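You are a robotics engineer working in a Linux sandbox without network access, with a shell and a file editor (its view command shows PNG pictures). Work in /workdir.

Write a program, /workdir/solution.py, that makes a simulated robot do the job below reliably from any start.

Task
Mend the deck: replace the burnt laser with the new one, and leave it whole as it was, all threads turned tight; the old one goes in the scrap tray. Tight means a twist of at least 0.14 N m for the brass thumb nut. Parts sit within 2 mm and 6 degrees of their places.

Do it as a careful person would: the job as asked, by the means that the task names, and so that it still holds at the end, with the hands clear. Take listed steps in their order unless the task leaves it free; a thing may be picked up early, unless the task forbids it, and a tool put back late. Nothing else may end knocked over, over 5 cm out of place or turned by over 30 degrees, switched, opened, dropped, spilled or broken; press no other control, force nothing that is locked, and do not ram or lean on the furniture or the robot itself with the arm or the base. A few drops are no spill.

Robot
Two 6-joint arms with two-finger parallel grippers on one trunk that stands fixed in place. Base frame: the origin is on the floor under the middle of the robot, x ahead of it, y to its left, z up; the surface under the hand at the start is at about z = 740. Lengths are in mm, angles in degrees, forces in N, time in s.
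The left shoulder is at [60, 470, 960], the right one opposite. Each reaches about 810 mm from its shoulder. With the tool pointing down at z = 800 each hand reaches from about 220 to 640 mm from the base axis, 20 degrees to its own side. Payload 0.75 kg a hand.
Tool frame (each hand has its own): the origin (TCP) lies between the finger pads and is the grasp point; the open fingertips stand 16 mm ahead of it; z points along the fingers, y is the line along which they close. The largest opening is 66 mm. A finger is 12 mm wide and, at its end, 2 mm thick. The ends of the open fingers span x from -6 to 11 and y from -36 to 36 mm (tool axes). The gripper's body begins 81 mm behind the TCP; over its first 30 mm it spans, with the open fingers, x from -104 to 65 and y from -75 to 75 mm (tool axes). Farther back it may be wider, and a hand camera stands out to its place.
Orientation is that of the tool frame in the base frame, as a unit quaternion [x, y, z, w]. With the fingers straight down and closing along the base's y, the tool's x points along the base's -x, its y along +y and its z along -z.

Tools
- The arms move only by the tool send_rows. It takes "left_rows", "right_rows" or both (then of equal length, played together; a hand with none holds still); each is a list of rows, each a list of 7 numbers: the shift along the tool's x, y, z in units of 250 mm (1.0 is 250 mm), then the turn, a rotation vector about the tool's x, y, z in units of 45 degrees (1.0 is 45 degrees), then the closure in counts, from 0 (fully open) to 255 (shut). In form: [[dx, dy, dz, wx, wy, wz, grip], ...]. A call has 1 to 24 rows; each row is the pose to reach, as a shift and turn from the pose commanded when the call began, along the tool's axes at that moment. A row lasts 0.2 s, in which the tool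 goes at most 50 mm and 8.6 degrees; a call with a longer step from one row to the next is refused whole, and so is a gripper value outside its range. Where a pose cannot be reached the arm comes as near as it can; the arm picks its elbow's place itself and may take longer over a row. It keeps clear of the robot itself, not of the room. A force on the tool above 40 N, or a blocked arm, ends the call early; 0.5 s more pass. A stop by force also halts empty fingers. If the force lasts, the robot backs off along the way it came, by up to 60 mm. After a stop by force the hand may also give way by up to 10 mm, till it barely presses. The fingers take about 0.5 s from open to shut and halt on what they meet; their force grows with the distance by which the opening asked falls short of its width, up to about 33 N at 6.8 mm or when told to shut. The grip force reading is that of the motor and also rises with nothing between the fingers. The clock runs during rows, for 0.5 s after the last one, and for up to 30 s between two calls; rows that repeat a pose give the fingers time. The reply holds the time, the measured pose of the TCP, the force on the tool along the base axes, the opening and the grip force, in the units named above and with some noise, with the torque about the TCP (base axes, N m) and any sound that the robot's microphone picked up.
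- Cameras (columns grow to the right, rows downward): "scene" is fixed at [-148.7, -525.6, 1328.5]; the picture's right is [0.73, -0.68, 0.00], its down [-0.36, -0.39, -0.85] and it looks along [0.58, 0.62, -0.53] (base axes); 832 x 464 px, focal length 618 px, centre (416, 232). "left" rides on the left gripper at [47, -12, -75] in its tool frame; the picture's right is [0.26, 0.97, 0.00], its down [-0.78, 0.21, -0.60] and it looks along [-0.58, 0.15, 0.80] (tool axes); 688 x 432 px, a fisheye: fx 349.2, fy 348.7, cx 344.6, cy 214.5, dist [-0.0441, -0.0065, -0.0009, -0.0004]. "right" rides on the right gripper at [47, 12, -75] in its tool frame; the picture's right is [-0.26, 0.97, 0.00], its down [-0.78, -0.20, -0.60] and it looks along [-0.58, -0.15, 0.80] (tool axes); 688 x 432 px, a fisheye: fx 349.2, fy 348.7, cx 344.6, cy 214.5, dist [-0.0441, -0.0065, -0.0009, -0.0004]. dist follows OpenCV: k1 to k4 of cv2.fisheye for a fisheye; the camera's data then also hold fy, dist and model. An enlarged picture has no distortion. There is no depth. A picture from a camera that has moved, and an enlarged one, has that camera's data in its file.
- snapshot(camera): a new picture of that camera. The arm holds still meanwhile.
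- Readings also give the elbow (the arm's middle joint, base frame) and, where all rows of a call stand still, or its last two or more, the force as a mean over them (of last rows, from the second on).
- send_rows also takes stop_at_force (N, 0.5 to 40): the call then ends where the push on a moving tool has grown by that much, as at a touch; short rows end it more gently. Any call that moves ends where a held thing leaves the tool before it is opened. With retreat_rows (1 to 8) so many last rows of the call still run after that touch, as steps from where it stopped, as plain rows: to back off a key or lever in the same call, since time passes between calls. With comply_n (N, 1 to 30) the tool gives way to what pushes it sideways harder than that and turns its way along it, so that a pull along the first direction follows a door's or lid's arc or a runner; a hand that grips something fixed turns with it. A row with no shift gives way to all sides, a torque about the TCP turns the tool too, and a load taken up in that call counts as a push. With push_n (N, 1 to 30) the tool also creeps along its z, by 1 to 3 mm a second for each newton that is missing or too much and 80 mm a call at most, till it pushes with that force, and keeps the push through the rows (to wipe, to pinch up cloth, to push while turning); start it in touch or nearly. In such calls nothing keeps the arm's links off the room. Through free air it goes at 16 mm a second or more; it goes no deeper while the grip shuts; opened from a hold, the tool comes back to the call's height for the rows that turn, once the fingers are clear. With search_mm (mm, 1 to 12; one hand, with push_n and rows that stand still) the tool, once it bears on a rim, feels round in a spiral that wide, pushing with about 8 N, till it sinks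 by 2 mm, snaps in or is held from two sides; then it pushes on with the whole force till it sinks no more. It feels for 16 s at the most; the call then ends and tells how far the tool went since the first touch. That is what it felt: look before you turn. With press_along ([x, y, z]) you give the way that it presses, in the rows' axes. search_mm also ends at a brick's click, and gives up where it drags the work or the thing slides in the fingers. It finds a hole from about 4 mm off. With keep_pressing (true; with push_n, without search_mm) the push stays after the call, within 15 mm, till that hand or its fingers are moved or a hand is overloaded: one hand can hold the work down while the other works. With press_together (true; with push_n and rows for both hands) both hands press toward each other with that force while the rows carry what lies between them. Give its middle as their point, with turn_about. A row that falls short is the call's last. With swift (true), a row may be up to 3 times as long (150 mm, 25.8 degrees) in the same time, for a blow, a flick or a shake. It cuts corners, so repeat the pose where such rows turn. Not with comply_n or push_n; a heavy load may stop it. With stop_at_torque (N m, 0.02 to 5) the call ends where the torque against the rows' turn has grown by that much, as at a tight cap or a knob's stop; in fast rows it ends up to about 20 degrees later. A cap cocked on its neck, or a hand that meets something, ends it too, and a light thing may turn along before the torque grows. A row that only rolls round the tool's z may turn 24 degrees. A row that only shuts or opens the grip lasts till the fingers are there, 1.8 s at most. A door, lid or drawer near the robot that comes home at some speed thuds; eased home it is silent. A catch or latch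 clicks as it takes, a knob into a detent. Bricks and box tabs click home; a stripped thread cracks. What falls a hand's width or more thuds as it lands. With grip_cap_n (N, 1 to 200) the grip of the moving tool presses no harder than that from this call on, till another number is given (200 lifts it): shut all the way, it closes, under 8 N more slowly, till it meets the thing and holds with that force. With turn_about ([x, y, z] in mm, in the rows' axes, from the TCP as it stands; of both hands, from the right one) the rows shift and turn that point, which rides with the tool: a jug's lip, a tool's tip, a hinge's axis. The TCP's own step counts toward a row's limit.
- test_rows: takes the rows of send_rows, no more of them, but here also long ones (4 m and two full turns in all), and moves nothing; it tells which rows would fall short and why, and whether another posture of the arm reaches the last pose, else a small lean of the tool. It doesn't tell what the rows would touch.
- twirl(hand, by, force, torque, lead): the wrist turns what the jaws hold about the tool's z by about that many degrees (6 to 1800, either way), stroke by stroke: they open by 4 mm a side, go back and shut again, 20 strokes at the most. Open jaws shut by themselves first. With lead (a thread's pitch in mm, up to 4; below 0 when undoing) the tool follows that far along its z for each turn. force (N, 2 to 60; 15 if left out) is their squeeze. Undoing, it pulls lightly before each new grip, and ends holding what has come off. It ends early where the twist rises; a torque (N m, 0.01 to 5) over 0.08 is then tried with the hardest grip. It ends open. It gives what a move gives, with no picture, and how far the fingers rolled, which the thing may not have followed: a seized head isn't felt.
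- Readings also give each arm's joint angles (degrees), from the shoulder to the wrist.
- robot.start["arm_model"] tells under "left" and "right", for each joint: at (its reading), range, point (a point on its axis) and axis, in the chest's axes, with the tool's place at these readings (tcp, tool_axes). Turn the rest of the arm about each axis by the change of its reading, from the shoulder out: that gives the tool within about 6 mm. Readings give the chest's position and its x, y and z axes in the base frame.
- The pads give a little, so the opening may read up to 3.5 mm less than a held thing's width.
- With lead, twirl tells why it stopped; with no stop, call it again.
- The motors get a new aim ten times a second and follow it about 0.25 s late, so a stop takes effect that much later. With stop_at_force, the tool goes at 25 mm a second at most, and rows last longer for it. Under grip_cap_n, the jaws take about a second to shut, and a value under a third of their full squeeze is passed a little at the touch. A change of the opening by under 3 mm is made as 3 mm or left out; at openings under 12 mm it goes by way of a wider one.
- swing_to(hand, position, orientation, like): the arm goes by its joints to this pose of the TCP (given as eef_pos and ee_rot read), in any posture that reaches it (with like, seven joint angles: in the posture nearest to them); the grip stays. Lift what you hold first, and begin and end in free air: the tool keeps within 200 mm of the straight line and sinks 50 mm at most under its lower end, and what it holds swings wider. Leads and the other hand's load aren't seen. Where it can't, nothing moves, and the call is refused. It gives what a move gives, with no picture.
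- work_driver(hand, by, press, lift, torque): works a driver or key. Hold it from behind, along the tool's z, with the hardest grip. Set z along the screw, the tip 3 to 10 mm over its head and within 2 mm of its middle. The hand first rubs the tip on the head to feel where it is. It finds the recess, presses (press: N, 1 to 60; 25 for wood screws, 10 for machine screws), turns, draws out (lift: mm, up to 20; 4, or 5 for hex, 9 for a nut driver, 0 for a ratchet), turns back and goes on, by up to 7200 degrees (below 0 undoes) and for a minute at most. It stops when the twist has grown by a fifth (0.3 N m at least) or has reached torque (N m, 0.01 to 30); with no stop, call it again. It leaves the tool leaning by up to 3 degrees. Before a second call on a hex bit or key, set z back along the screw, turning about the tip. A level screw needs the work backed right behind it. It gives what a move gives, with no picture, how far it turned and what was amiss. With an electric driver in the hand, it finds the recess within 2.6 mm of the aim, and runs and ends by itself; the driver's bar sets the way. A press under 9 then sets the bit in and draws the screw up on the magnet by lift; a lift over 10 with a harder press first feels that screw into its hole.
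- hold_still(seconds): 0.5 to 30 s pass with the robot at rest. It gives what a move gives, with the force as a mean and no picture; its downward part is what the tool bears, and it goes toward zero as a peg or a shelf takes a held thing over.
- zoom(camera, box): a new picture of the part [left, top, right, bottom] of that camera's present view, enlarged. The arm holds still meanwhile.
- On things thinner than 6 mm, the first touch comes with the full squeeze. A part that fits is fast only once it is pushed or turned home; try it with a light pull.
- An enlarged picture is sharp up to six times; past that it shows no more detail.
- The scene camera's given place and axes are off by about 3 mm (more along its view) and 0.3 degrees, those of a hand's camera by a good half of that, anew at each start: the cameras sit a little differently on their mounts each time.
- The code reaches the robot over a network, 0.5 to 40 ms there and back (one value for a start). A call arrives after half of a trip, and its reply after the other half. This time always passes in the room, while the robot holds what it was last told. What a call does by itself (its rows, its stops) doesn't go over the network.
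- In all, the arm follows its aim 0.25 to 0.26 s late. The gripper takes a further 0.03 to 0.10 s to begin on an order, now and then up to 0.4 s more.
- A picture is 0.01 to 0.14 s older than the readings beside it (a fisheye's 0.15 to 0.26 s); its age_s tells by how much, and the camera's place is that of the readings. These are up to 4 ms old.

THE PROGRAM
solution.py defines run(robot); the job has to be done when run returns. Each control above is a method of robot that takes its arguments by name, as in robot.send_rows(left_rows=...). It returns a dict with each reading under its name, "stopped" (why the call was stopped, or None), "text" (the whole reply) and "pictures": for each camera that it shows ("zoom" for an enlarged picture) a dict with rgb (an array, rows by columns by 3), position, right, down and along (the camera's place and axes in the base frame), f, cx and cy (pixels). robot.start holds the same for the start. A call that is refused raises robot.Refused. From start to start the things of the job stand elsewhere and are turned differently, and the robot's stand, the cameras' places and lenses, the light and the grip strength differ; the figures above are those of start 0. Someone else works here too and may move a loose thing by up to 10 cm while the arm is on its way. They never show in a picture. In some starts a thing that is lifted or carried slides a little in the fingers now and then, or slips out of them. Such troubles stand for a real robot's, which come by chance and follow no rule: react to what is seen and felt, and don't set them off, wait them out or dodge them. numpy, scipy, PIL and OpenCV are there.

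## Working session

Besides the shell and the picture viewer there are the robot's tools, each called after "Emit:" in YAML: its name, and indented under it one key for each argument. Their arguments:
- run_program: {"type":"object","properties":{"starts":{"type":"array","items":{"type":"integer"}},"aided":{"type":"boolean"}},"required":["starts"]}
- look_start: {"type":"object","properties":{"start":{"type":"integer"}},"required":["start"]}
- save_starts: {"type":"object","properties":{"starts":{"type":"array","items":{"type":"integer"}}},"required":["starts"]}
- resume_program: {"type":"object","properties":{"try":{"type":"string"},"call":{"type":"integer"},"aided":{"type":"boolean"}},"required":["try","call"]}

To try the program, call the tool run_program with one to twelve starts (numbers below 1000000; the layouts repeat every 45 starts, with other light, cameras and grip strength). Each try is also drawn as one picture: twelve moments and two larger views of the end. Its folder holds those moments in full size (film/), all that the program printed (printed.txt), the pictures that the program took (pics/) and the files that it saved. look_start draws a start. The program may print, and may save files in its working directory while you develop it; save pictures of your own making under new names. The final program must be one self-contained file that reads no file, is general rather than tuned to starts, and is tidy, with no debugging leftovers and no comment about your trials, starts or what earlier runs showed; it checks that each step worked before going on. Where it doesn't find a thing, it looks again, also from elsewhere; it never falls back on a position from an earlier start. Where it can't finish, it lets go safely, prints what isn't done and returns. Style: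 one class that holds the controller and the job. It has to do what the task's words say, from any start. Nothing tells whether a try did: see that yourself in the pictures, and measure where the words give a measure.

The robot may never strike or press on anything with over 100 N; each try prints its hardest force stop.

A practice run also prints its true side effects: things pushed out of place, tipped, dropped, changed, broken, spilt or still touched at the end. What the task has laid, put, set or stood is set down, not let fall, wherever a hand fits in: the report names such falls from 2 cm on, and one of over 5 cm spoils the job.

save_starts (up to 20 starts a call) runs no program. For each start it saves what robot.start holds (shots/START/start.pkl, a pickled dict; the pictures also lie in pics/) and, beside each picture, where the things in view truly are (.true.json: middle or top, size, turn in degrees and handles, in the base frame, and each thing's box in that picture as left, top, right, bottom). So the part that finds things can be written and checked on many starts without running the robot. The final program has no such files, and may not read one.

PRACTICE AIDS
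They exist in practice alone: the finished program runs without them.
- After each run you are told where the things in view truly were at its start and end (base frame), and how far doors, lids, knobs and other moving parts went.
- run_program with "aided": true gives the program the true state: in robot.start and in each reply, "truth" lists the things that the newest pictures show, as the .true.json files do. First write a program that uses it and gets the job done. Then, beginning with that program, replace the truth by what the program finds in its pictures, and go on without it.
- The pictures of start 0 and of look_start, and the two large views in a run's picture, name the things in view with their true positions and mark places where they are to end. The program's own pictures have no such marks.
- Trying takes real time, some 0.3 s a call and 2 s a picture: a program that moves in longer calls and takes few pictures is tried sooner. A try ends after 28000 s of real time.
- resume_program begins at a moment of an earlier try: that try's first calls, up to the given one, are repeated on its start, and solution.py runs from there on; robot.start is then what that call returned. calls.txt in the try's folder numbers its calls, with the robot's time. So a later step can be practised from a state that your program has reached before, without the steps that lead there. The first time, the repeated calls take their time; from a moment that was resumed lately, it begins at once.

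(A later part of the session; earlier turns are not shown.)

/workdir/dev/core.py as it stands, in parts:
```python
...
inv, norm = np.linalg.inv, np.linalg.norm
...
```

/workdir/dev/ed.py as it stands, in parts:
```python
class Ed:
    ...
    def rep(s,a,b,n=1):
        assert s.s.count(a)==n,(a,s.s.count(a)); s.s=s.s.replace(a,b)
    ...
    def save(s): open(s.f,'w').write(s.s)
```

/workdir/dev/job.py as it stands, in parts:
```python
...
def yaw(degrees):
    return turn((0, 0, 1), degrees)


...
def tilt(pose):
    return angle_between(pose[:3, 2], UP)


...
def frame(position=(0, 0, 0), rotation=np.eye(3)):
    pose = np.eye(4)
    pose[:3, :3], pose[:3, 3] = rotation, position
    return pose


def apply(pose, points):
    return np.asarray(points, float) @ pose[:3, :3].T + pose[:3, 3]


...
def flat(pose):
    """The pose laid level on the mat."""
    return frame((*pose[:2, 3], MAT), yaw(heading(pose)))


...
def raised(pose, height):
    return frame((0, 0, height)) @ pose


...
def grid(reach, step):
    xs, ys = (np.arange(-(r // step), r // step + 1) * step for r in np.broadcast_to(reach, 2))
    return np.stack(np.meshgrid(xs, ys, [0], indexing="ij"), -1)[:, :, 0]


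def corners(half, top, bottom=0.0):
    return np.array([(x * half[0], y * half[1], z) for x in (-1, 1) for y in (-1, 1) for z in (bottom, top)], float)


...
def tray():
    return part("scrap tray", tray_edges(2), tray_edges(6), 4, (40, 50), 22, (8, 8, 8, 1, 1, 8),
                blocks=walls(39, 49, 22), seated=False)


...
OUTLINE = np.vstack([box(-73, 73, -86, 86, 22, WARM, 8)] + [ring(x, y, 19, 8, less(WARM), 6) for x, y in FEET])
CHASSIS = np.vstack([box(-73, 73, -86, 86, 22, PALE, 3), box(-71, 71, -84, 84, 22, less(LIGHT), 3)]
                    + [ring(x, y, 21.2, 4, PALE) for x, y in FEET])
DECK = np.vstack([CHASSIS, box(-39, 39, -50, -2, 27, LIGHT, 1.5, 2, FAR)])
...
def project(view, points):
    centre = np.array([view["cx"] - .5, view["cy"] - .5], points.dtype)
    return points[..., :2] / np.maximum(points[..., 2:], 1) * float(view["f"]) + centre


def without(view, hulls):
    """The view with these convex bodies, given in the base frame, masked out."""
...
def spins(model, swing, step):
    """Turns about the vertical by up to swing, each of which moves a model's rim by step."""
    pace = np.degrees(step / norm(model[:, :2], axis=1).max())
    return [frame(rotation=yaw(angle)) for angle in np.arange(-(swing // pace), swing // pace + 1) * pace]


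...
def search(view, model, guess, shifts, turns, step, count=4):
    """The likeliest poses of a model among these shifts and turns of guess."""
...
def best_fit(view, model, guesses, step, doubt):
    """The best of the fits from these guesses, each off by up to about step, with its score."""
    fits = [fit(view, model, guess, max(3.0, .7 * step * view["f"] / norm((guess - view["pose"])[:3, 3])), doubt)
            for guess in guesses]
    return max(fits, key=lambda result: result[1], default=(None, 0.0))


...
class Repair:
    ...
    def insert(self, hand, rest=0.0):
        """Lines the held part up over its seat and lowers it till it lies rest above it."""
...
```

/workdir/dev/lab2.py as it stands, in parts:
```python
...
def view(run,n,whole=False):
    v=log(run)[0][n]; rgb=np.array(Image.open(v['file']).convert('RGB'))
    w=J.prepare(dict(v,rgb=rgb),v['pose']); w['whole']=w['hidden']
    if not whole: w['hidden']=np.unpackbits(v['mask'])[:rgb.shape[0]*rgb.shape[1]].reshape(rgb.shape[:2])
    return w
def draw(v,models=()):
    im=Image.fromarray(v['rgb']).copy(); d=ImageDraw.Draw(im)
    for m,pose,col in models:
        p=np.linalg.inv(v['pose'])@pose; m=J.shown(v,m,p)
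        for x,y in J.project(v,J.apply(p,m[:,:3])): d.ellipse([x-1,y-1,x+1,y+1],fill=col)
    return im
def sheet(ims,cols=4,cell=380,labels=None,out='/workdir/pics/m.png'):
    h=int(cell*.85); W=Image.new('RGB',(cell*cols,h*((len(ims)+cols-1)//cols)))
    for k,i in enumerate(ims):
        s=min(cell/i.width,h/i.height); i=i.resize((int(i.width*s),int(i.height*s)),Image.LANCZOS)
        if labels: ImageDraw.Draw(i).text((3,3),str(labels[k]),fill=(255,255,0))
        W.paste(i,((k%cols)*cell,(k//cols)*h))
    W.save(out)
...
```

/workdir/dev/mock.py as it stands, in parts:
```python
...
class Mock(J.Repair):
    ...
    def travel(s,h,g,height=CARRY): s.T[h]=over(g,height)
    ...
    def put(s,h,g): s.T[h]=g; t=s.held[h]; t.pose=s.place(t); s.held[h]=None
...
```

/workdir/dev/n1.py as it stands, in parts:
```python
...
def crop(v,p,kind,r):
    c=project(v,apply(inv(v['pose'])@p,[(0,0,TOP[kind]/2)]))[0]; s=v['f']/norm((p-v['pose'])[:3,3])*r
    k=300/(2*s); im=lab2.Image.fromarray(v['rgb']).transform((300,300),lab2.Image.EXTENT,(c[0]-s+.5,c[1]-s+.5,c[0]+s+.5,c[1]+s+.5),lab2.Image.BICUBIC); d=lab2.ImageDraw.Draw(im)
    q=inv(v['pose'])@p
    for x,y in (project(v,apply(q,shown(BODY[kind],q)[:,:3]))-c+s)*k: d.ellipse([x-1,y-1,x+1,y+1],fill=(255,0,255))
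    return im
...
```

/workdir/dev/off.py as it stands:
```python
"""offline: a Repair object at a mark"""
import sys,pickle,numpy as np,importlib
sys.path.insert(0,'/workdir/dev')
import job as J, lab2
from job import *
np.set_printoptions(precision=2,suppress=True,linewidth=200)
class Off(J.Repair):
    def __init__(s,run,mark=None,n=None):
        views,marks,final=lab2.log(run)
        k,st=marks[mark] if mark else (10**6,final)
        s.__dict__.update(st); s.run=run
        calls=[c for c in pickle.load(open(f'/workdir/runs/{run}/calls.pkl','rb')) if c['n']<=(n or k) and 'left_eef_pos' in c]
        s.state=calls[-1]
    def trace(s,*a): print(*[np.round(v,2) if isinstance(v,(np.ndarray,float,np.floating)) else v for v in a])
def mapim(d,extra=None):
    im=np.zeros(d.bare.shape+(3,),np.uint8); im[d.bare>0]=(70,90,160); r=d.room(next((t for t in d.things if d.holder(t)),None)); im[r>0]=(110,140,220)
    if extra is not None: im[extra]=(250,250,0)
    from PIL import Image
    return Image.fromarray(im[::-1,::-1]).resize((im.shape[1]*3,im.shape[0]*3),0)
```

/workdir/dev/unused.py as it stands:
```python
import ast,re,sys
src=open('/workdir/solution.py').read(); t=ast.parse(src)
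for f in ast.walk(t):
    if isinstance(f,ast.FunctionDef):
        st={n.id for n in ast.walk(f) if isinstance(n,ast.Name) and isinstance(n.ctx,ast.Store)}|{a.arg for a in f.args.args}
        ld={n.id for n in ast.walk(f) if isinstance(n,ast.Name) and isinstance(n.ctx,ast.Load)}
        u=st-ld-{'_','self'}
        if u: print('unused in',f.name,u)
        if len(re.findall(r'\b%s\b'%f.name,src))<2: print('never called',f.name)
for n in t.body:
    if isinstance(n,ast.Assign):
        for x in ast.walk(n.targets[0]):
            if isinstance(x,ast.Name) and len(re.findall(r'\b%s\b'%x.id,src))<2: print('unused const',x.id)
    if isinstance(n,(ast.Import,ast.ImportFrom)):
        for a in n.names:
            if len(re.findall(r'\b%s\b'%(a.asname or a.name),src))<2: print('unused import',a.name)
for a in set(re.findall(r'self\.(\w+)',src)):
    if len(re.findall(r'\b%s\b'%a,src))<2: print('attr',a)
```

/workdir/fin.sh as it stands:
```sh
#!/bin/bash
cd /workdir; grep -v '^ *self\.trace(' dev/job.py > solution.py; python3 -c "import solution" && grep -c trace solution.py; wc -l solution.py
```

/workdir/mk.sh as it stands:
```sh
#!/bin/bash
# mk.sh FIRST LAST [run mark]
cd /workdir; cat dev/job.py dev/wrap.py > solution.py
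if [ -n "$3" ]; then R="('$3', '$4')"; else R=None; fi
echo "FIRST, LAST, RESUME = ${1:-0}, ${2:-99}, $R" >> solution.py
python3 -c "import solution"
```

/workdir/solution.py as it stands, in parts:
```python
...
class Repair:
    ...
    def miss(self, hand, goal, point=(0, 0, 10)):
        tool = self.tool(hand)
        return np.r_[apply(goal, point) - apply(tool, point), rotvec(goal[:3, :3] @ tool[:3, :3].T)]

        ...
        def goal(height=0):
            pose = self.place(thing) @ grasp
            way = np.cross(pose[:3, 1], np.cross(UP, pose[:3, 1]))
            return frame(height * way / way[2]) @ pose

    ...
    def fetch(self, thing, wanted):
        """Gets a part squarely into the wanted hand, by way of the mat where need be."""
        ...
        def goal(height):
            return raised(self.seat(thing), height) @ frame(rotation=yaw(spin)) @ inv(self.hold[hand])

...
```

```bash
cd /workdir; cat m.sh; sed -n 1,60p dev/lab2.py; sed -n 268,280p runs/059_start143/calls.txt | cut -c1-150
```

```text
#!/bin/bash
cd /workdir; python3 dev/lab2.py "$@"
import sys,glob,pickle,os
import numpy as np, cv2
from PIL import Image, ImageDraw
sys.path.insert(0,'/workdir/dev')
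import job as J
_c={}
def log(run):
    if run not in _c:
        views,marks,final=pickle.load(open(f'/workdir/runs/{run}/log.pkl','rb'))
        fs=sorted(glob.glob(f'/workdir/runs/{run}/pics/*_zoom.png'),key=lambda f:int(os.path.basename(f).split('_')[0]))
        fs=fs[len(fs)-len(views):]
        for v,f in zip(views,fs): v['file']=f
        _c[run]=({v['n']:v for v in views},marks,final)
    return _c[run]
def view(run,n,whole=False):
    v=log(run)[0][n]; rgb=np.array(Image.open(v['file']).convert('RGB'))
    w=J.prepare(dict(v,rgb=rgb),v['pose']); w['whole']=w['hidden']
    if not whole: w['hidden']=np.unpackbits(v['mask'])[:rgb.shape[0]*rgb.shape[1]].reshape(rgb.shape[:2])
    return w
def draw(v,models=()):
    im=Image.fromarray(v['rgb']).copy(); d=ImageDraw.Draw(im)
    for m,pose,col in models:
        p=np.linalg.inv(v['pose'])@pose; m=J.shown(v,m,p)
        for x,y in J.project(v,J.apply(p,m[:,:3])): d.ellipse([x-1,y-1,x+1,y+1],fill=col)
    return im
def sheet(ims,cols=4,cell=380,labels=None,out='/workdir/pics/m.png'):
    h=int(cell*.85); W=Image.new('RGB',(cell*cols,h*((len(ims)+cols-1)//cols)))
    for k,i in enumerate(ims):
        s=min(cell/i.width,h/i.height); i=i.resize((int(i.width*s),int(i.height*s)),Image.LANCZOS)
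        if labels: ImageDraw.Draw(i).text((3,3),str(labels[k]),fill=(255,255,0))
        W.paste(i,((k%cols)*cell,(k//cols)*h))
    W.save(out)
if __name__=='__main__':
    run,cols,cell=sys.argv[1],int(sys.argv[2]),int(sys.argv[3]); ims=[];ls=[]
    for n in sys.argv[4:]:
        r=run
        if ':' in n: r,n=n.split(':')
        ims.append(Image.open(log(r)[0][int(n)]['file']).convert('RGB')); ls.append(n)
    sheet(ims,cols,cell,ls)
268 359.6 s hold_still
269 359.6 s zoom
270 361.6 s send_rows
271 363.1 s send_rows
272 364.1 s hold_still
273 364.1 s zoom
274 365.3 s send_rows
275 367.2 s send_rows
276 368.3 s send_rows
277 368.4 s snapshot
278 370.1 s send_rows
279 371.1 s send_rows
280 372.2 s hold_still
```

```bash
cd /workdir; cat > dev/t7.py <<'E'
import sys; sys.path.insert(0,'/workdir/dev')
import lab2, job as J, numpy as np
from job import *
np.set_printoptions(precision=1,suppress=True)
t=J.tray(); ims=[]
for n in (273,298):
    v=lab2.view('059_start143',n); g=v['places']['scrap tray']
    if v['held']: v=without(v,[apply(v['places'][v['held']],corners((17,20),17))])
    for gg in (g,flat(g)):
        p,s=best_fit(v,t.edges,search(v,t.rough,gg,grid(20,4),spins(t.rough,30,4),4)+[gg],4,t.doubt)
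        print(n,gg[:3,3],p[:3,3],s,tilt(p))
        ims.append(lab2.draw(v,[(t.edges,p,(255,255,0))]))
lab2.sheet(ims,2,640)
E
python3 dev/t7.py
```

```text
273 [516.1  62.9 737.9] [511.6  69.7 736.6] 0.7310567468206146 0.06366602640589338
273 [516.1  62.9 748. ] [511.8  68.8 743.8] 0.8769271877701338 0.05887590759198057
298 [512.1  69.  736.5] [512.3  69.2 736.6] 0.7127835783438445 0.260755637874452
298 [512.1  69.  748. ] [512.   68.7 743.6] 0.8853285701931798 0.16653423506219245
```

View /workdir/pics/m.png

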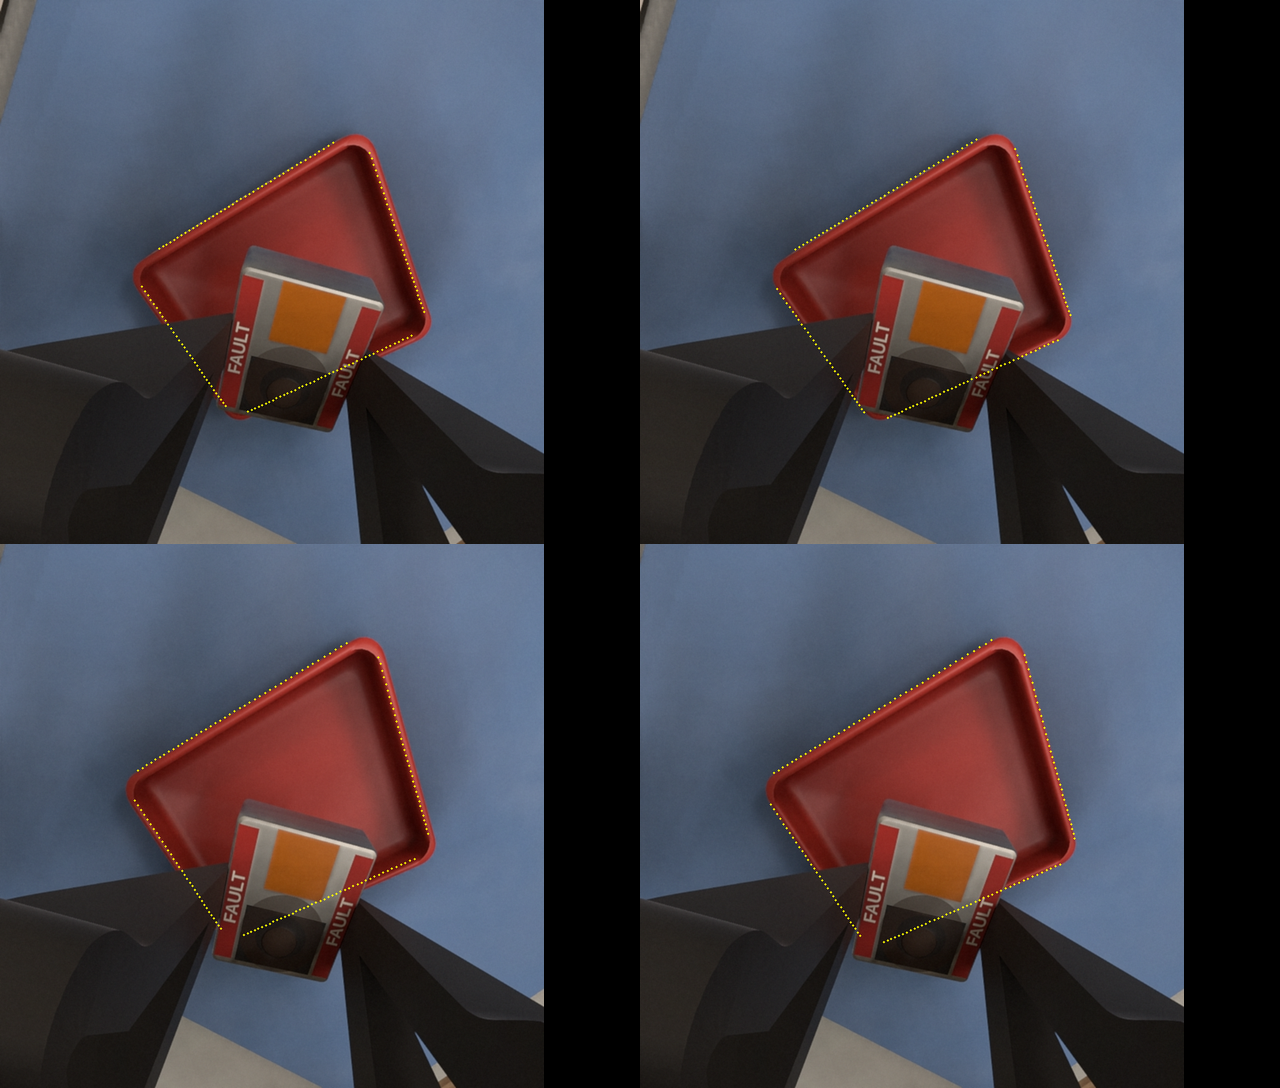

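```bash
cd /workdir; cat dev/ed.py | head -40; python3 - <<'E'
import sys; sys.path.insert(0,'dev')
from ed import Ed
e=Ed()
e.rep('''    def put(self, hand, goal):
        """Sets the held part down with the tool at goal."""''','''    def put(self, hand, goal, leeway=5):
        """Sets the held part down with the tool at goal; it may touch down up to leeway higher."""''')
e.rep('''if self.miss(hand, goal)[2] < -5:''','''if self.miss(hand, goal)[2] < -leeway:''')
e.rep('''        self.fetch(self.burnt, hand)
        self.travel(hand, goal())''','''        self.fetch(self.burnt, hand)
        self.tray.pose = flat(self.tray.pose)
        self.travel(hand, goal())''')
e.rep('''        self.put(hand, goal())
        off_centre''','''        self.put(hand, goal(), 11)
        off_centre''')
e.save()
E
./fin.sh; awk 'length>120' solution.py; python3 dev/unused.py; python3 dev/mock.py 8 1 2>&1 | tail -5
```

```text
class Ed:
    def __init__(s,f='/workdir/dev/job.py'): s.f=f; s.s=open(f).read()
    def rep(s,a,b,n=1):
        assert s.s.count(a)==n,(a,s.s.count(a)); s.s=s.s.replace(a,b)
    def fn(s,name,new):
        """replace a whole function/method"""
        import re
        m=re.search(r'^( *)def %s\('%name,s.s,re.M); assert m,name
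        ind=m[1]; e=re.search(r'\n\n+(?=%s\S)'%(' {0,%d}'%len(ind)),s.s[m.start():])
        end=m.start()+e.start() if e else len(s.s)
        if new is None: s.s=s.s[:m.start()]+s.s[m.start()+e.end():]
        else: s.s=s.s[:m.start()]+new.strip('\n')+s.s[end:]
    def before(s,name,new):
        import re
        m=re.search(r'^( *)def %s\('%name,s.s,re.M); assert m,name
        s.s=s.s[:m.start()]+new.strip('\n')+('\n\n' if m[1] else '\n\n\n')+s.s[m.start():]
    def save(s): open(s.f,'w').write(s.s)
3
1654 solution.py
never called run
never called __init__
    ~~~~~~~^^
  File "/workdir/dev/job.py", line 1594, in scrap
    self.put(hand, goal(), 11)
    ~~~~~~~~^^^^^^^^^^^^^^^^^^
TypeError: Mock.put() takes 3 positional arguments but 4 were given
```

```bash
cd /workdir; sed -i 's/def put(self,hand,goal)/def put(self,hand,goal,leeway=5)/; s/def put(s,hand,goal)/def put(s,hand,goal,leeway=5)/; s/def put(self, hand, goal)/def put(self, hand, goal, leeway=5)/' dev/mock.py; grep -n "def put" dev/mock.py; python3 dev/mock.py 8 1 2>&1 | tail -5; ./mk.sh 0 99
```

```text
31:    def put(s,h,g): s.T[h]=g; t=s.held[h]; t.pose=s.place(t); s.held[h]=None
    ~~~~~~~^^
  File "/workdir/dev/job.py", line 1594, in scrap
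    self.put(hand, goal(), 11)
    ~~~~~~~~^^^^^^^^^^^^^^^^^^
TypeError: Mock.put() takes 3 positional arguments but 4 were given
```

```bash
cd /workdir; sed -i 's/def put(s,h,g):/def put(s,h,g,l=5):/' dev/mock.py; python3 dev/mock.py 8 1 2>&1 | tail -5; cat mk.sh ev.sh
```

```text
Traceback (most recent call last):
  File "/workdir/dev/mock.py", line 53, in <module>
    for run,st in L[k][-1:]:
                  ~^^^
KeyError: 1
#!/bin/bash
# mk.sh FIRST LAST [run mark]
cd /workdir; cat dev/job.py dev/wrap.py > solution.py
if [ -n "$3" ]; then R="('$3', '$4')"; else R=None; fi
echo "FIRST, LAST, RESUME = ${1:-0}, ${2:-99}, $R" >> solution.py
python3 -c "import solution"
#!/bin/bash
# ev.sh RUN : events of a run
for d in /workdir/runs/$1_start*; do echo "== $(basename $d)"; grep -h "recover\|left the tool\|thud\|crack\|tighten\|True" $d/trace.txt | sed "s/brass thumb //g; s/clamp //g; s/drive deck chassis/deck/g; s/laser clip/clip/g; s/\.0\b//g; s/; the commanded.*//; s/'//g" | cut -c1-${2:-330}; done
```

Emit:
run_program:
  starts: [188,151,152,154,157,161,166,174]
  aided: true

```text
start 188: the program ran to its end; ended at 40 s after 30 calls; force stops 0; side effects: none; picture: runs/060_start188/film.png
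truly, at the start (base frame, mm): new laser middle [488.0, -283.0, 756.0], turned -29.0 degrees; clamp bridge middle [515.0, -90.0, 798.0], turned -90.0 degrees; laser clip middle [515.0, -126.0, 782.0], turned -90.0 degrees; brass thumb nut middle [515.0, -20.0, 808.0], turned -90.0 degrees; brass thumb nut middle [515.0, -160.0, 808.0], turned -90.0 degrees; burnt laser middle [515.0, -116.0, 776.0], turned -90.0 degrees; scrap tray top [505.0, 77.0, 752.0], turned 64.0 degrees; scrap tray middle [505.0, 77.0, 759.0], turned 64.0 degrees; blue job tray middle [475.0, -90.0, 767.0], turned -90.0 degrees; drive deck chassis middle [515.0, -90.0, 779.0], turned -90.0 degrees; leaflet middle [730.0, -90.0, 873.0], turned -90.0 degrees
truly, at the end (base frame, mm): new laser middle [488.0, -283.0, 756.0], turned -29.0 degrees; clamp bridge middle [515.0, -90.0, 798.0], turned -90.0 degrees; laser clip middle [515.0, -126.0, 782.0], turned -90.0 degrees; brass thumb nut middle [515.0, -20.0, 808.0], turned -90.0 degrees; brass thumb nut middle [515.0, -160.0, 808.0], turned -90.0 degrees; scrap tray top [505.0, 77.0, 752.0], turned 64.0 degrees; blue job tray middle [475.0, -90.0, 767.0], turned -90.0 degrees; drive deck chassis middle [515.0, -90.0, 779.0], turned -90.0 degrees; scrap tray middle [505.0, 77.0, 759.0], turned 64.0 degrees
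31 s: the deck is out of reach
31 s: the deck is out of reach
31 s: the deck is out of reach
31 s: the deck is out of reach
31 s: the deck is out of reach
31 s: the deck is out of reach
31 s: the deck is out of reach
31 s: the deck is out of reach
Not done: draw the deck within reach; take off the right nut; take off the left nut; take off the bridge; take off the clip; put the burnt laser in the scrap tray; fit the new laser; fit the clip; fit the bridge; fasten the right nut; fasten the left nut; push the deck back

start 151: the program ran to its end; ended at 791 s after 638 calls; force stops 0; side effects: none; picture: runs/060_start151/film.png
truly, at the start (base frame, mm): new laser middle [452.0, -284.0, 756.0], turned 51.0 degrees; clamp bridge middle [465.0, -90.0, 798.0], turned -90.0 degrees; laser clip middle [465.0, -126.0, 782.0], turned -90.0 degrees; brass thumb nut middle [465.0, -20.0, 808.0], turned -90.0 degrees; brass thumb nut middle [465.0, -160.0, 808.0], turned -90.0 degrees; burnt laser middle [465.0, -116.0, 776.0], turned -90.0 degrees; scrap tray top [412.0, 62.0, 752.0], turned 12.0 degrees; scrap tray middle [412.0, 62.0, 759.0], turned 12.0 degrees; blue job tray middle [425.0, -90.0, 767.0], turned -90.0 degrees; drive deck chassis middle [465.0, -90.0, 779.0], turned -90.0 degrees; leaflet middle [680.0, -90.0, 873.0], turned -90.0 degrees
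truly, at the end (base frame, mm): new laser middle [464.0, -121.0, 776.0], turned -90.0 degrees; clamp bridge middle [464.0, -96.0, 798.0], turned -90.0 degrees; laser clip middle [464.0, -131.0, 782.0], turned -90.0 degrees; brass thumb nut middle [464.0, -25.0, 808.0], turned -2.0 degrees; brass thumb nut middle [464.0, -165.0, 808.0], turned -30.0 degrees; burnt laser middle [410.0, 59.0, 760.0], turned -91.0 degrees; scrap tray top [412.0, 62.0, 752.0], turned 12.0 degrees; drive deck chassis middle [464.0, -95.0, 779.0], turned -90.0 degrees; blue job tray middle [425.0, -90.0, 767.0], turned -90.0 degrees; scrap tray middle [412.0, 62.0, 759.0], turned 12.0 degrees
The deck is mended.

start 152: the program ran to its end; ended at 790 s after 649 calls; force stops 0; side effects: none; picture: runs/060_start152/film.png
truly, at the start (base frame, mm): new laser middle [463.0, -290.0, 756.0], turned 44.0 degrees; clamp bridge middle [465.0, -40.0, 798.0], turned -90.0 degrees; laser clip middle [465.0, -76.0, 782.0], turned -90.0 degrees; brass thumb nut middle [465.0, 30.0, 808.0], turned -90.0 degrees; brass thumb nut middle [465.0, -110.0, 808.0], turned -90.0 degrees; burnt laser middle [465.0, -66.0, 776.0], turned -90.0 degrees; scrap tray top [480.0, 175.0, 752.0], turned -90.0 degrees; blue job tray middle [425.0, -40.0, 767.0], turned -90.0 degrees; drive deck chassis middle [465.0, -40.0, 779.0], turned -90.0 degrees; scrap tray middle [480.0, 175.0, 759.0], turned -90.0 degrees
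truly, at the end (base frame, mm): new laser middle [457.0, -59.0, 776.0], turned -90.0 degrees; clamp bridge middle [458.0, -32.0, 798.0], turned -90.0 degrees; laser clip middle [458.0, -69.0, 782.0], turned -90.0 degrees; brass thumb nut middle [458.0, 37.0, 808.0], turned -17.0 degrees; brass thumb nut middle [458.0, -103.0, 808.0], turned -13.0 degrees; burnt laser middle [480.0, 174.0, 760.0], turned -91.0 degrees; scrap tray top [480.0, 175.0, 752.0], turned -90.0 degrees; scrap tray middle [480.0, 175.0, 759.0], turned -90.0 degrees; white parts box inner wall middle [372.0, -750.0, 741.0], turned to 0.0 degrees (shut 90.0, open 0.0); blue job tray middle [425.0, -40.0, 767.0], turned -90.0 degrees
truly, parts that move: white parts box inner wall turns from 90 (shut) to 0 (open) degrees: 0 at the start, 0 to 0 on the way, 0 at the end; white parts box wall top turns from 90 (shut) to 0 (open) degrees: -0 at the start, -0 to -0 on the way, -0 at the end
The deck is mended.

start 154: the program ran to its end; ended at 800 s after 651 calls; force stops 0; side effects: none; picture: runs/060_start154/film.png
truly, at the start (base frame, mm): new laser middle [421.0, -209.0, 756.0], turned 87.0 degrees; clamp bridge middle [465.0, -90.0, 798.0], turned -90.0 degrees; laser clip middle [465.0, -126.0, 782.0], turned -90.0 degrees; brass thumb nut middle [465.0, -20.0, 808.0], turned -90.0 degrees; brass thumb nut middle [465.0, -160.0, 808.0], turned -90.0 degrees; burnt laser middle [465.0, -116.0, 776.0], turned -90.0 degrees; scrap tray top [472.0, 72.0, 752.0], turned 80.0 degrees; drive deck chassis middle [465.0, -90.0, 779.0], turned -90.0 degrees; blue job tray middle [425.0, -90.0, 767.0], turned -90.0 degrees; scrap tray middle [472.0, 72.0, 759.0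], turned 80.0 degrees; leaflet middle [680.0, -90.0, 873.0], turned -90.0 degrees
truly, at the end (base frame, mm): new laser middle [457.0, -111.0, 776.0], turned -89.0 degrees; clamp bridge middle [457.0, -85.0, 798.0], turned -89.0 degrees; laser clip middle [458.0, -121.0, 782.0], turned -89.0 degrees; brass thumb nut middle [456.0, -15.0, 808.0], turned -9.0 degrees; brass thumb nut middle [458.0, -155.0, 808.0], turned -18.0 degrees; burnt laser middle [477.0, 69.0, 760.0], turned -90.0 degrees; scrap tray top [472.0, 72.0, 752.0], turned 80.0 degrees; blue job tray middle [425.0, -90.0, 767.0], turned -90.0 degrees; drive deck chassis middle [457.0, -85.0, 779.0], turned -89.0 degrees; scrap tray middle [472.0, 72.0, 759.0], turned 80.0 degrees
10 s: the deck is not where it was
The deck is mended.

start 157: the program ran to its end; ended at 832 s after 675 calls; force stops 0; side effects: none; picture: runs/060_start157/film.png
truly, at the start (base frame, mm): new laser middle [514.0, -268.0, 756.0], turned -85.0 degrees; clamp bridge middle [515.0, -90.0, 798.0], turned -90.0 degrees; laser clip middle [515.0, -126.0, 782.0], turned -90.0 degrees; brass thumb nut middle [515.0, -20.0, 808.0], turned -90.0 degrees; brass thumb nut middle [515.0, -160.0, 808.0], turned -90.0 degrees; burnt laser middle [515.0, -116.0, 776.0], turned -90.0 degrees; scrap tray top [530.0, 125.0, 752.0], turned -90.0 degrees; blue job tray middle [475.0, -90.0, 767.0], turned -90.0 degrees; drive deck chassis middle [515.0, -90.0, 779.0], turned -90.0 degrees; scrap tray middle [530.0, 125.0, 759.0], turned -90.0 degrees; leaflet middle [730.0, -90.0, 873.0], turned -90.0 degrees
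truly, at the end (base frame, mm): clamp bridge middle [515.0, -94.0, 798.0], turned -89.0 degrees; laser clip middle [516.0, -130.0, 782.0], turned -89.0 degrees; brass thumb nut middle [514.0, -24.0, 808.0], turned 11.0 degrees; brass thumb nut middle [517.0, -164.0, 808.0], turned -12.0 degrees; burnt laser middle [533.0, 124.0, 760.0], turned -19.0 degrees; scrap tray top [530.0, 125.0, 752.0], turned -90.0 degrees; blue job tray middle [475.0, -90.0, 767.0], turned -90.0 degrees; drive deck chassis middle [516.0, -94.0, 779.0], turned -89.0 degrees; scrap tray middle [530.0, 125.0, 759.0], turned -90.0 degrees
The deck is mended.

start 161: the program ran to its end; ended at 752 s after 607 calls; force stops 0; side effects: none; picture: runs/060_start161/film.png
truly, at the start (base frame, mm): new laser middle [387.0, -167.0, 756.0], turned 5.0 degrees; clamp bridge middle [465.0, -40.0, 798.0], turned -90.0 degrees; laser clip middle [465.0, -76.0, 782.0], turned -90.0 degrees; brass thumb nut middle [465.0, 30.0, 808.0], turned -90.0 degrees; brass thumb nut middle [465.0, -110.0, 808.0], turned -90.0 degrees; burnt laser middle [465.0, -66.0, 776.0], turned -90.0 degrees; scrap tray top [513.0, 113.0, 752.0], turned -167.0 degrees; scrap tray middle [513.0, 113.0, 759.0], turned -167.0 degrees; drive deck chassis middle [465.0, -40.0, 779.0], turned -90.0 degrees; blue job tray middle [425.0, -40.0, 767.0], turned -90.0 degrees; leaflet middle [680.0, -40.0, 873.0], turned -90.0 degrees
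truly, at the end (base frame, mm): new laser middle [463.0, -65.0, 776.0], turned -90.0 degrees; clamp bridge middle [464.0, -38.0, 798.0], turned -90.0 degrees; laser clip middle [463.0, -75.0, 782.0], turned -90.0 degrees; brass thumb nut middle [463.0, 31.0, 808.0], turned -10.0 degrees; brass thumb nut middle [463.0, -109.0, 808.0], turned -19.0 degrees; burnt laser middle [512.0, 115.0, 760.0], turned -92.0 degrees; scrap tray top [513.0, 113.0, 752.0], turned -167.0 degrees; scrap tray middle [513.0, 113.0, 759.0], turned -167.0 degrees; white parts box inner wall middle [372.0, -750.0, 741.0], turned to 0.0 degrees (shut 90.0, open 0.0); blue job tray middle [425.0, -40.0, 767.0], turned -90.0 degrees; drive deck chassis middle [463.0, -39.0, 779.0], turned -90.0 degrees
truly, parts that move: white parts box inner wall turns from 90 (shut) to 0 (open) degrees: 0 at the start, 0 to 0 on the way, 0 at the end; white parts box wall top turns from 90 (shut) to 0 (open) degrees: -0 at the start, -0 to -0 on the way, -0 at the end
The deck is mended.

start 166: the program ran to its end; ended at 818 s after 653 calls; force stops 0; side effects: none; picture: runs/060_start166/film.png
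truly, at the start (base frame, mm): new laser middle [491.0, -347.0, 756.0], turned -85.0 degrees; clamp bridge middle [465.0, -90.0, 798.0], turned -90.0 degrees; laser clip middle [465.0, -126.0, 782.0], turned -90.0 degrees; brass thumb nut middle [465.0, -20.0, 808.0], turned -90.0 degrees; brass thumb nut middle [465.0, -160.0, 808.0], turned -90.0 degrees; burnt laser middle [465.0, -116.0, 776.0], turned -90.0 degrees; scrap tray top [482.0, 70.0, 752.0], turned -7.0 degrees; scrap tray middle [482.0, 70.0, 759.0], turned -7.0 degrees; drive deck chassis middle [465.0, -90.0, 779.0], turned -90.0 degrees; blue job tray middle [425.0, -90.0, 767.0], turned -90.0 degrees; leaflet middle [680.0, -90.0, 873.0], turned -90.0 degrees
truly, at the end (base frame, mm): new laser middle [464.0, -117.0, 776.0], turned -90.0 degrees; clamp bridge middle [465.0, -91.0, 798.0], turned -90.0 degrees; laser clip middle [465.0, -127.0, 782.0], turned -90.0 degrees; brass thumb nut middle [465.0, -21.0, 808.0], turned -4.0 degrees; brass thumb nut middle [465.0, -161.0, 808.0], turned -1.0 degrees; burnt laser middle [481.0, 68.0, 760.0], turned -90.0 degrees; scrap tray top [482.0, 70.0, 752.0], turned -8.0 degrees; blue job tray middle [425.0, -90.0, 767.0], turned -90.0 degrees; drive deck chassis middle [465.0, -91.0, 779.0], turned -90.0 degrees; scrap tray middle [482.0, 70.0, 759.0], turned -8.0 degrees
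The deck is mended.

start 174: the program ran to its end; ended at 849 s after 665 calls; force stops 0; side effects: none; picture: runs/060_start174/film.png
truly, at the start (base frame, mm): new laser middle [616.0, -338.0, 756.0], turned 169.0 degrees; clamp bridge middle [515.0, -90.0, 798.0], turned -90.0 degrees; laser clip middle [515.0, -126.0, 782.0], turned -90.0 degrees; brass thumb nut middle [515.0, -20.0, 808.0], turned -90.0 degrees; brass thumb nut middle [515.0, -160.0, 808.0], turned -90.0 degrees; burnt laser middle [515.0, -116.0, 776.0], turned -90.0 degrees; scrap tray top [530.0, 125.0, 752.0], turned -90.0 degrees; blue job tray middle [475.0, -90.0, 767.0], turned -90.0 degrees; scrap tray middle [530.0, 125.0, 759.0], turned -90.0 degrees; drive deck chassis middle [515.0, -90.0, 779.0], turned -90.0 degrees; leaflet middle [730.0, -90.0, 873.0], turned -90.0 degrees
truly, at the end (base frame, mm): new laser middle [521.0, -119.0, 776.0], turned -90.0 degrees; clamp bridge middle [522.0, -92.0, 798.0], turned -90.0 degrees; laser clip middle [522.0, -129.0, 782.0], turned -90.0 degrees; brass thumb nut middle [521.0, -23.0, 808.0], turned -6.0 degrees; brass thumb nut middle [522.0, -163.0, 808.0], turned -28.0 degrees; burnt laser middle [534.0, 125.0, 760.0], turned -90.0 degrees; scrap tray top [530.0, 125.0, 752.0], turned -90.0 degrees; blue job tray middle [475.0, -90.0, 767.0], turned -90.0 degrees; scrap tray middle [530.0, 125.0, 759.0], turned -90.0 degrees; drive deck chassis middle [522.0, -93.0, 779.0], turned -90.0 degrees
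The deck is mended.
```

```bash
cd /workdir; cut -c1-200 runs/060_start188/trace.txt | head -30; grep -h "shift" runs/05[6-9]*/trace.txt runs/060*/trace.txt; sed -n 1,80p dev/wrap.py
```

```text
   0.0 #0 ===== survey
   0.0 #0 find deck 0.64 [513.32 -93.04 748.  ] 0.01
   7.3 #6 calibrate left 0.82 [-0.51  0.96  0.56]
  10.7 #9 deck left 115 0.55 [-8.04 10.77 -2.76] [0.4  2.32 1.31]
  10.7 #9     est [513.32 -91.89] 0.01 true ([515.0, -90.0], 0.0) [-0.62  1.18 -1.22  1.56 -1.92  0.56]
  14.2 #12 scan scrap tray 1413 0.85 [512.12  63.7  739.48] -25.98
  14.2 #12 scan new laser 3457 0.37 [ 476.54 -304.74  747.71] -140.06
  23.6 #16 calibrate right 0.8 [-0.73  1.11  0.39]
  27.0 #19 deck right 115 0.75 [10.49  7.58  0.33] [-0.24 -1.73  0.24]
  27.0 #19     est [516.06 -89.32] 0.02 true ([515.0, -90.0], 0.0) [-0.74  0.33 -0.27  1.28  0.93 -0.58]
  31.2 #22 scan new laser 9535 0.7 [ 489.68 -284.79  747.72] 60.72
  31.2 #22 leaflet 124.94
  31.2 #22 ===== draw_near
  31.2 #22 shift [0. 0. 0.] 641.16 641.16
  31.2 #22 !!!!! recover [('new laser', [488.0, -283.0, 756.0], -29.0, 0), ('clamp bridge', [515.0, -90.0, 798.0], -90.0, 0), ('laser clip', [515.0, -126.0, 782.0], -90.0, 0), ('brass thumb nut', [515
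  31.2 #23 shift [0. 0. 0.] 641.16 641.16
  31.2 #23 !!!!! recover [('new laser', [488.0, -283.0, 756.0], -29.0, 0), ('clamp bridge', [515.0, -90.0, 798.0], -90.0, 0), ('laser clip', [515.0, -126.0, 782.0], -90.0, 0), ('brass thumb nut', [515
  31.2 #24 shift [0. 0. 0.] 641.16 641.16
  31.2 #24 !!!!! recover [('new laser', [488.0, -283.0, 756.0], -29.0, 0), ('clamp bridge', [515.0, -90.0, 798.0], -90.0, 0), ('laser clip', [515.0, -126.0, 782.0], -90.0, 0), ('brass thumb nut', [515
  31.2 #25 shift [0. 0. 0.] 641.16 641.16
  31.2 #25 !!!!! recover [('new laser', [488.0, -283.0, 756.0], -29.0, 0), ('clamp bridge', [515.0, -90.0, 798.0], -90.0, 0), ('laser clip', [515.0, -126.0, 782.0], -90.0, 0), ('brass thumb nut', [515
  31.2 #26 shift [0. 0. 0.] 641.16 641.16
  31.2 #26 !!!!! recover [('new laser', [488.0, -283.0, 756.0], -29.0, 0), ('clamp bridge', [515.0, -90.0, 798.0], -90.0, 0), ('laser clip', [515.0, -126.0, 782.0], -90.0, 0), ('brass thumb nut', [515
  31.2 #27 shift [0. 0. 0.] 641.16 641.16
  31.2 #27 !!!!! recover [('new laser', [488.0, -283.0, 756.0], -29.0, 0), ('clamp bridge', [515.0, -90.0, 798.0], -90.0, 0), ('laser clip', [515.0, -126.0, 782.0], -90.0, 0), ('brass thumb nut', [515
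  31.2 #28 shift [0. 0. 0.] 641.16 641.16
  31.2 #28 !!!!! recover [('new laser', [488.0, -283.0, 756.0], -29.0, 0), ('clamp bridge', [515.0, -90.0, 798.0], -90.0, 0), ('laser clip', [515.0, -126.0, 782.0], -90.0, 0), ('brass thumb nut', [515
  31.2 #29 shift [0. 0. 0.] 641.16 641.16
  31.2 #29 ===== empty_hands
  31.2 #29 ===== withdraw
  32.5 #22 shift [-45 -10   0] 584.85 550.07
  31.6 #22 shift [-40 -40   0] 605.8 549.34
  31.5 #24 shift [-65 -60   0] 642.49 554.06
  30.4 #22 shift [-50  60   0] 613.07 553.0
  30.2 #22 shift [-45 -10   0] 582.4 547.68
  31.9 #22 shift [-55 -60   0] 640.31 559.03
  33.2 #22 shift [-60 -65   0] 641.24 552.9
  32.9 #22 shift [-65 -75   0] 596.94 549.26
  29.1 #22 shift [-45 -10   0] 584.86 550.09
  31.4 #22 shift [-60 -65   0] 641.56 553.28
  30.1 #22 shift [-50  55   0] 613.36 556.97
  31.6 #22 shift [-35 -45   0] 606.99 550.1
  31.1 #22 shift [-60   0   0] 600.15 560.68
  49.1 #34 shift [-65  -5   0] 605.88 559.87
  31.0 #24 shift [-60 -55   0] 641.61 560.25
  31.2 #22 shift [-55   5   0] 602.43 562.56
  31.1 #22 shift [-40 -40   0] 603.99 547.5
  31.7 #22 shift [-60 -70   0] 640.83 549.07
  31.2 #22 shift [0. 0. 0.] 641.16 641.16
  31.2 #23 shift [0. 0. 0.] 641.16 641.16
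  31.2 #24 shift [0. 0. 0.] 641.16 641.16
  31.2 #25 shift [0. 0. 0.] 641.16 641.16
  31.2 #26 shift [0. 0. 0.] 641.16 641.16
  31.2 #27 shift [0. 0. 0.] 641.16 641.16
  31.2 #28 shift [0. 0. 0.] 641.16 641.16
  31.2 #29 shift [0. 0. 0.] 641.16 641.16


import pickle, traceback, copy
np.set_printoptions(precision=2, suppress=True, linewidth=250)
class Spy:
    def __init__(s, robot, first=0):
        s.r = robot; s.n = first; s.start = robot.start; s.Refused = robot.Refused; s.last = None; s.log = open('trace.txt', 'w'); s.calls = []; s.owner = None; s.watch = False
    def __getattr__(s, name):
        def f(**k):
            out = getattr(s.r, name)(**k); s.n += 1; s.last = out
            extra = [l for l in out['text'].split('\n') if l.startswith(('heard', 'stopped', 'row ')) or 'short' in l]
            s.calls.append(dict({k2: out[k2] for k2 in out if k2 not in ('pictures', 'text', 'truth')}, n=s.n, name=name, args=k, extra=extra))
            if s.watch and name == 'send_rows':
                t = s.r.snapshot(camera='scene')['truth']
                print('   #%d' % s.n, [(x['name'][:10], x['centre'], x['yaw']) for x in t if 'centre' in x and s.watch in x['name']], *[(out[h + '_eef_pos'], out[h + '_ft_force'], out[h + '_gripper_width']) for h in HANDS if h + '_rows' in k], file=s.log, flush=True)
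            if extra: print('   #%d' % s.n, name, extra, file=s.log, flush=True)
            return out
        return f
class Dev(Repair):
    views = []; marks = {}
    def trace(s, *a):
        print('%6.1f #%d' % (s.state['time'], s.robot.n), *[np.round(v, 2) if isinstance(v, (np.ndarray, float, np.floating)) else v for v in a], file=s.robot.log, flush=True)
    def zoom(s, hand, points=None, margin=10):
        v = Repair.zoom(s, hand, points, margin)
        s.views.append(dict({k: v[k] for k in v if k not in ('smooth', 'rgb', 'hidden', 'whole')}, n=s.robot.n, hand=hand, tool=s.tool(hand), mount=s.mount[hand].copy(), read=s.reading(hand), t=s.state['time'], width=s.width(hand), truth=s.robot.last.get('truth'), deck=s.deck,
                            places={t.name: s.place(t) for t in s.things}, held=getattr(s.held[hand], 'name', None), mask=np.packbits(v['hidden'])))
        return v
    def learn(s, hand, seen):
        Repair.learn(s, hand, seen)
        t = [t for t in s.robot.last.get('truth') or [] if 'drive deck' in t['name'] and 'centre' in t]
        s.trace('    est', s.deck[:2, 3], heading(s.deck), 'true', t and (t[0]['centre'][:2], t[0]['yaw'] + 90), s.offset[hand])
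    def rows(s, hand, steps, aim, opening=None, **o):
        n = len(s.robot.calls); before = s.aim[hand]
        try: Repair.rows(s, hand, steps, aim, opening, **o)
        finally:
            if len(s.robot.calls) > n: s.robot.calls[n].update(hand=hand, aim=aim, before=before, q=s.joints(hand), play=s.slack[hand].copy(), held=getattr(s.held[hand], 'name', None), who=[f.name for f in traceback.extract_stack()[-5:-1]])
    def snap(s):
        return copy.deepcopy({k: v for k, v in s.__dict__.items() if k not in ('robot', 'state')})
    def attempt(s, step, tries=8):
        name = getattr(step, '__name__', None) or step.func.__name__ + ' ' + step.args[0].name
        s.marks[name] = (s.robot.n, s.snap()); s.trace('=====', name)
        return Repair.attempt(s, step, tries)
    def recover(s):
        t = s.robot.r.snapshot(camera='scene').get('truth') or []
        s.trace('!!!!! recover', [(x['name'], x['centre'], x['yaw'], x.get('tilt')) for x in t if 'centre' in x and x['name'].split()[-1] in ('nut', 'laser', 'clip', 'bridge', 'chassis')]); s.robot.n += 1; s.marks['recover %d' % s.robot.n] = (s.robot.n, s.snap()); Repair.recover(s)
    def steps(s):
        steps = Repair.steps(s)
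        return steps[FIRST:LAST]
def run(robot):
    d = Dev(Spy(robot))
    if RESUME:
        d.robot.n, state = pickle.load(open(f'/workdir/runs/{RESUME[0]}/log.pkl', 'rb'))[1][RESUME[1]]
        d.__dict__.update(state)
        if 'left' not in robot.start.get('pictures', {}): d.robot.start = dict(robot.start, pictures=pickle.load(open('/workdir/shots/0/start.pkl', 'rb'))['pictures'])
    d.robot.watch = globals().get('WATCH')
    try: globals().get('MAIN', Dev.work)(d)
    finally:
        pickle.dump((d.views, d.marks, d.snap()), open('log.pkl', 'wb')); pickle.dump(d.robot.calls, open('calls.pkl', 'wb'))
```

View /workdir/runs/060_start188/film.png

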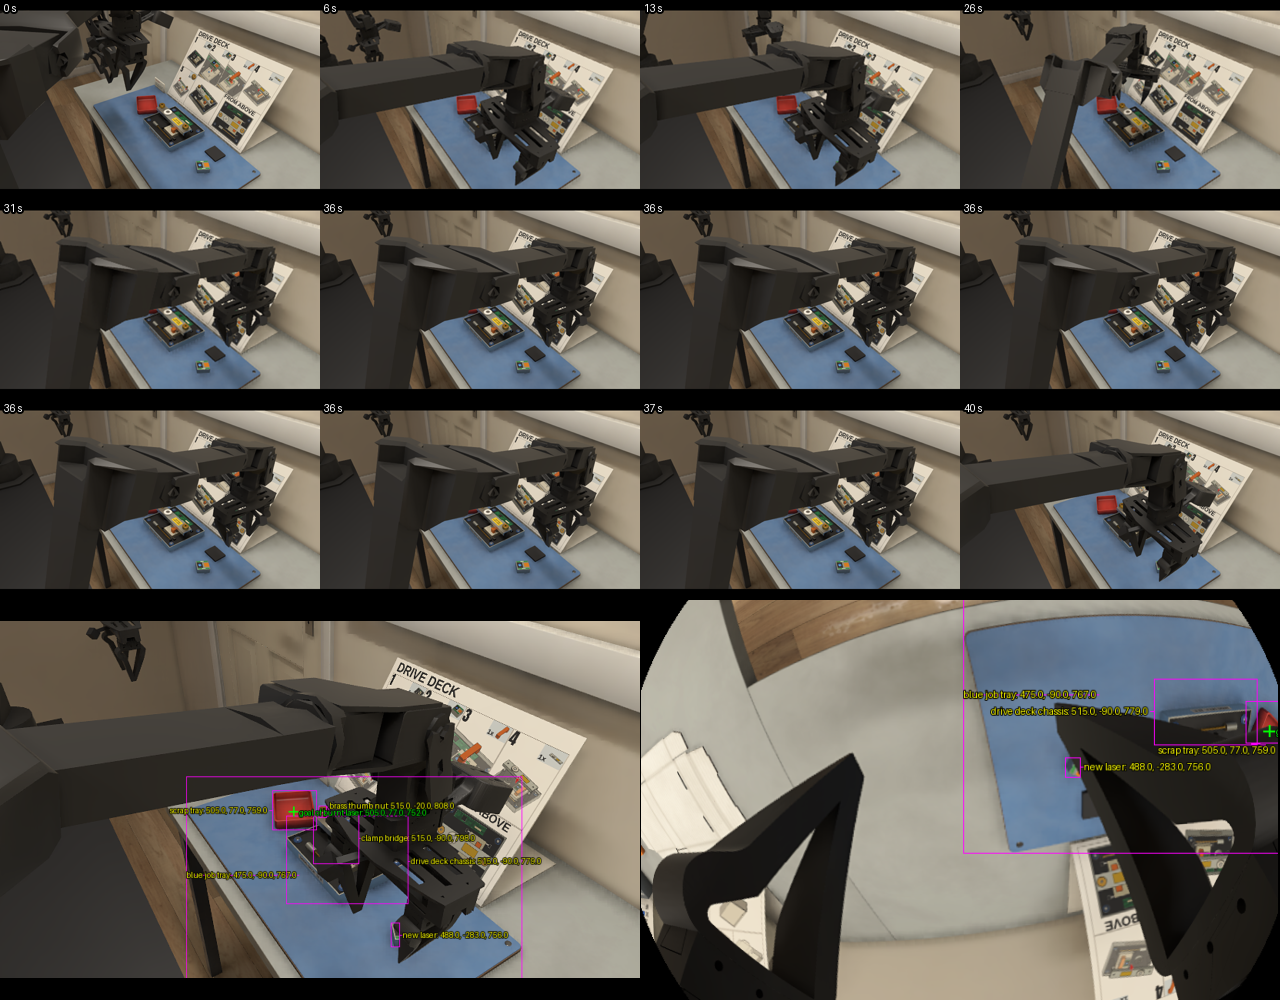

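```bash
cd /workdir; cat > dev/t7.py <<'E'
import sys; sys.path.insert(0,'/workdir/dev')
import lab2, job as J, numpy as np
from job import *
np.set_printoptions(precision=1,suppress=True)
t=J.tray(); ims=[]
for r in ('060_start188','059_start143'):
    v=lab2.view(r,12)
    print(v['pose'][:3,3], v['deck'][:3,3])
    g=frame((505,77,748),yaw(-26))
    for gg,d in ((g,t.doubt),(raised(g,6),t.doubt),(g,(8,8,.5,1,1,8))):
        p,s=best_fit(v,t.edges,search(v,t.rough,gg,grid(20,4),spins(t.rough,30,4),4)+[gg],4,d)
        print(gg[:3,3],p[:3,3],s,tilt(p))
        im=lab2.draw(v,[(t.edges,p,(255,255,0)),(CHASSIS,v['deck'],(0,255,0))])
        c=project(v,apply(inv(v['pose'])@p,[(0,0,10)]))[0]
        ims.append(im.crop((c[0]-150,c[1]-120,c[0]+150,c[1]+120)))
    p,s=best_fit(v,DECK,search(v,OUTLINE,v['deck'],grid(30,4),spins(OUTLINE,8,4),4),7,(10,10,10,4,4,4)); print('deck',p[:3,3],s,tilt(p))
lab2.sheet(ims,3,520)
E
python3 dev/t7.py
```

```text
[ 480.7  234.4 1023.5] [513.3 -91.9 748. ]
[505.  77. 748.] [512.1  63.7 739.6] 0.8431056815325715 0.16549814696890738
[505.  77. 754.] [512.1  64.3 740.6] 0.8325027967929086 0.06488363108792884
[505.  77. 748.] [512.   69.9 748. ] 0.5514520810317949 0.08376696664311269
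deck [519.  -96.8 753.4] 0.6335101640137649 1.75548248796343
[ 486.2  229.3 1021.1] [520.5 -96.5 748. ]
[505.  77. 748.] [516.1  62.8 738.1] 0.7874508422920613 0.016431210292160867
[505.  77. 754.] [516.   63.2 738.8] 0.7750262698186894 0.06441652831743043
[505.  77. 748.] [515.   68.5 748. ] 0.45784566021636586 0.08945506454105735
deck [525.6 -96.1 748.4] 0.621225525878177 0.7840055548272328
```

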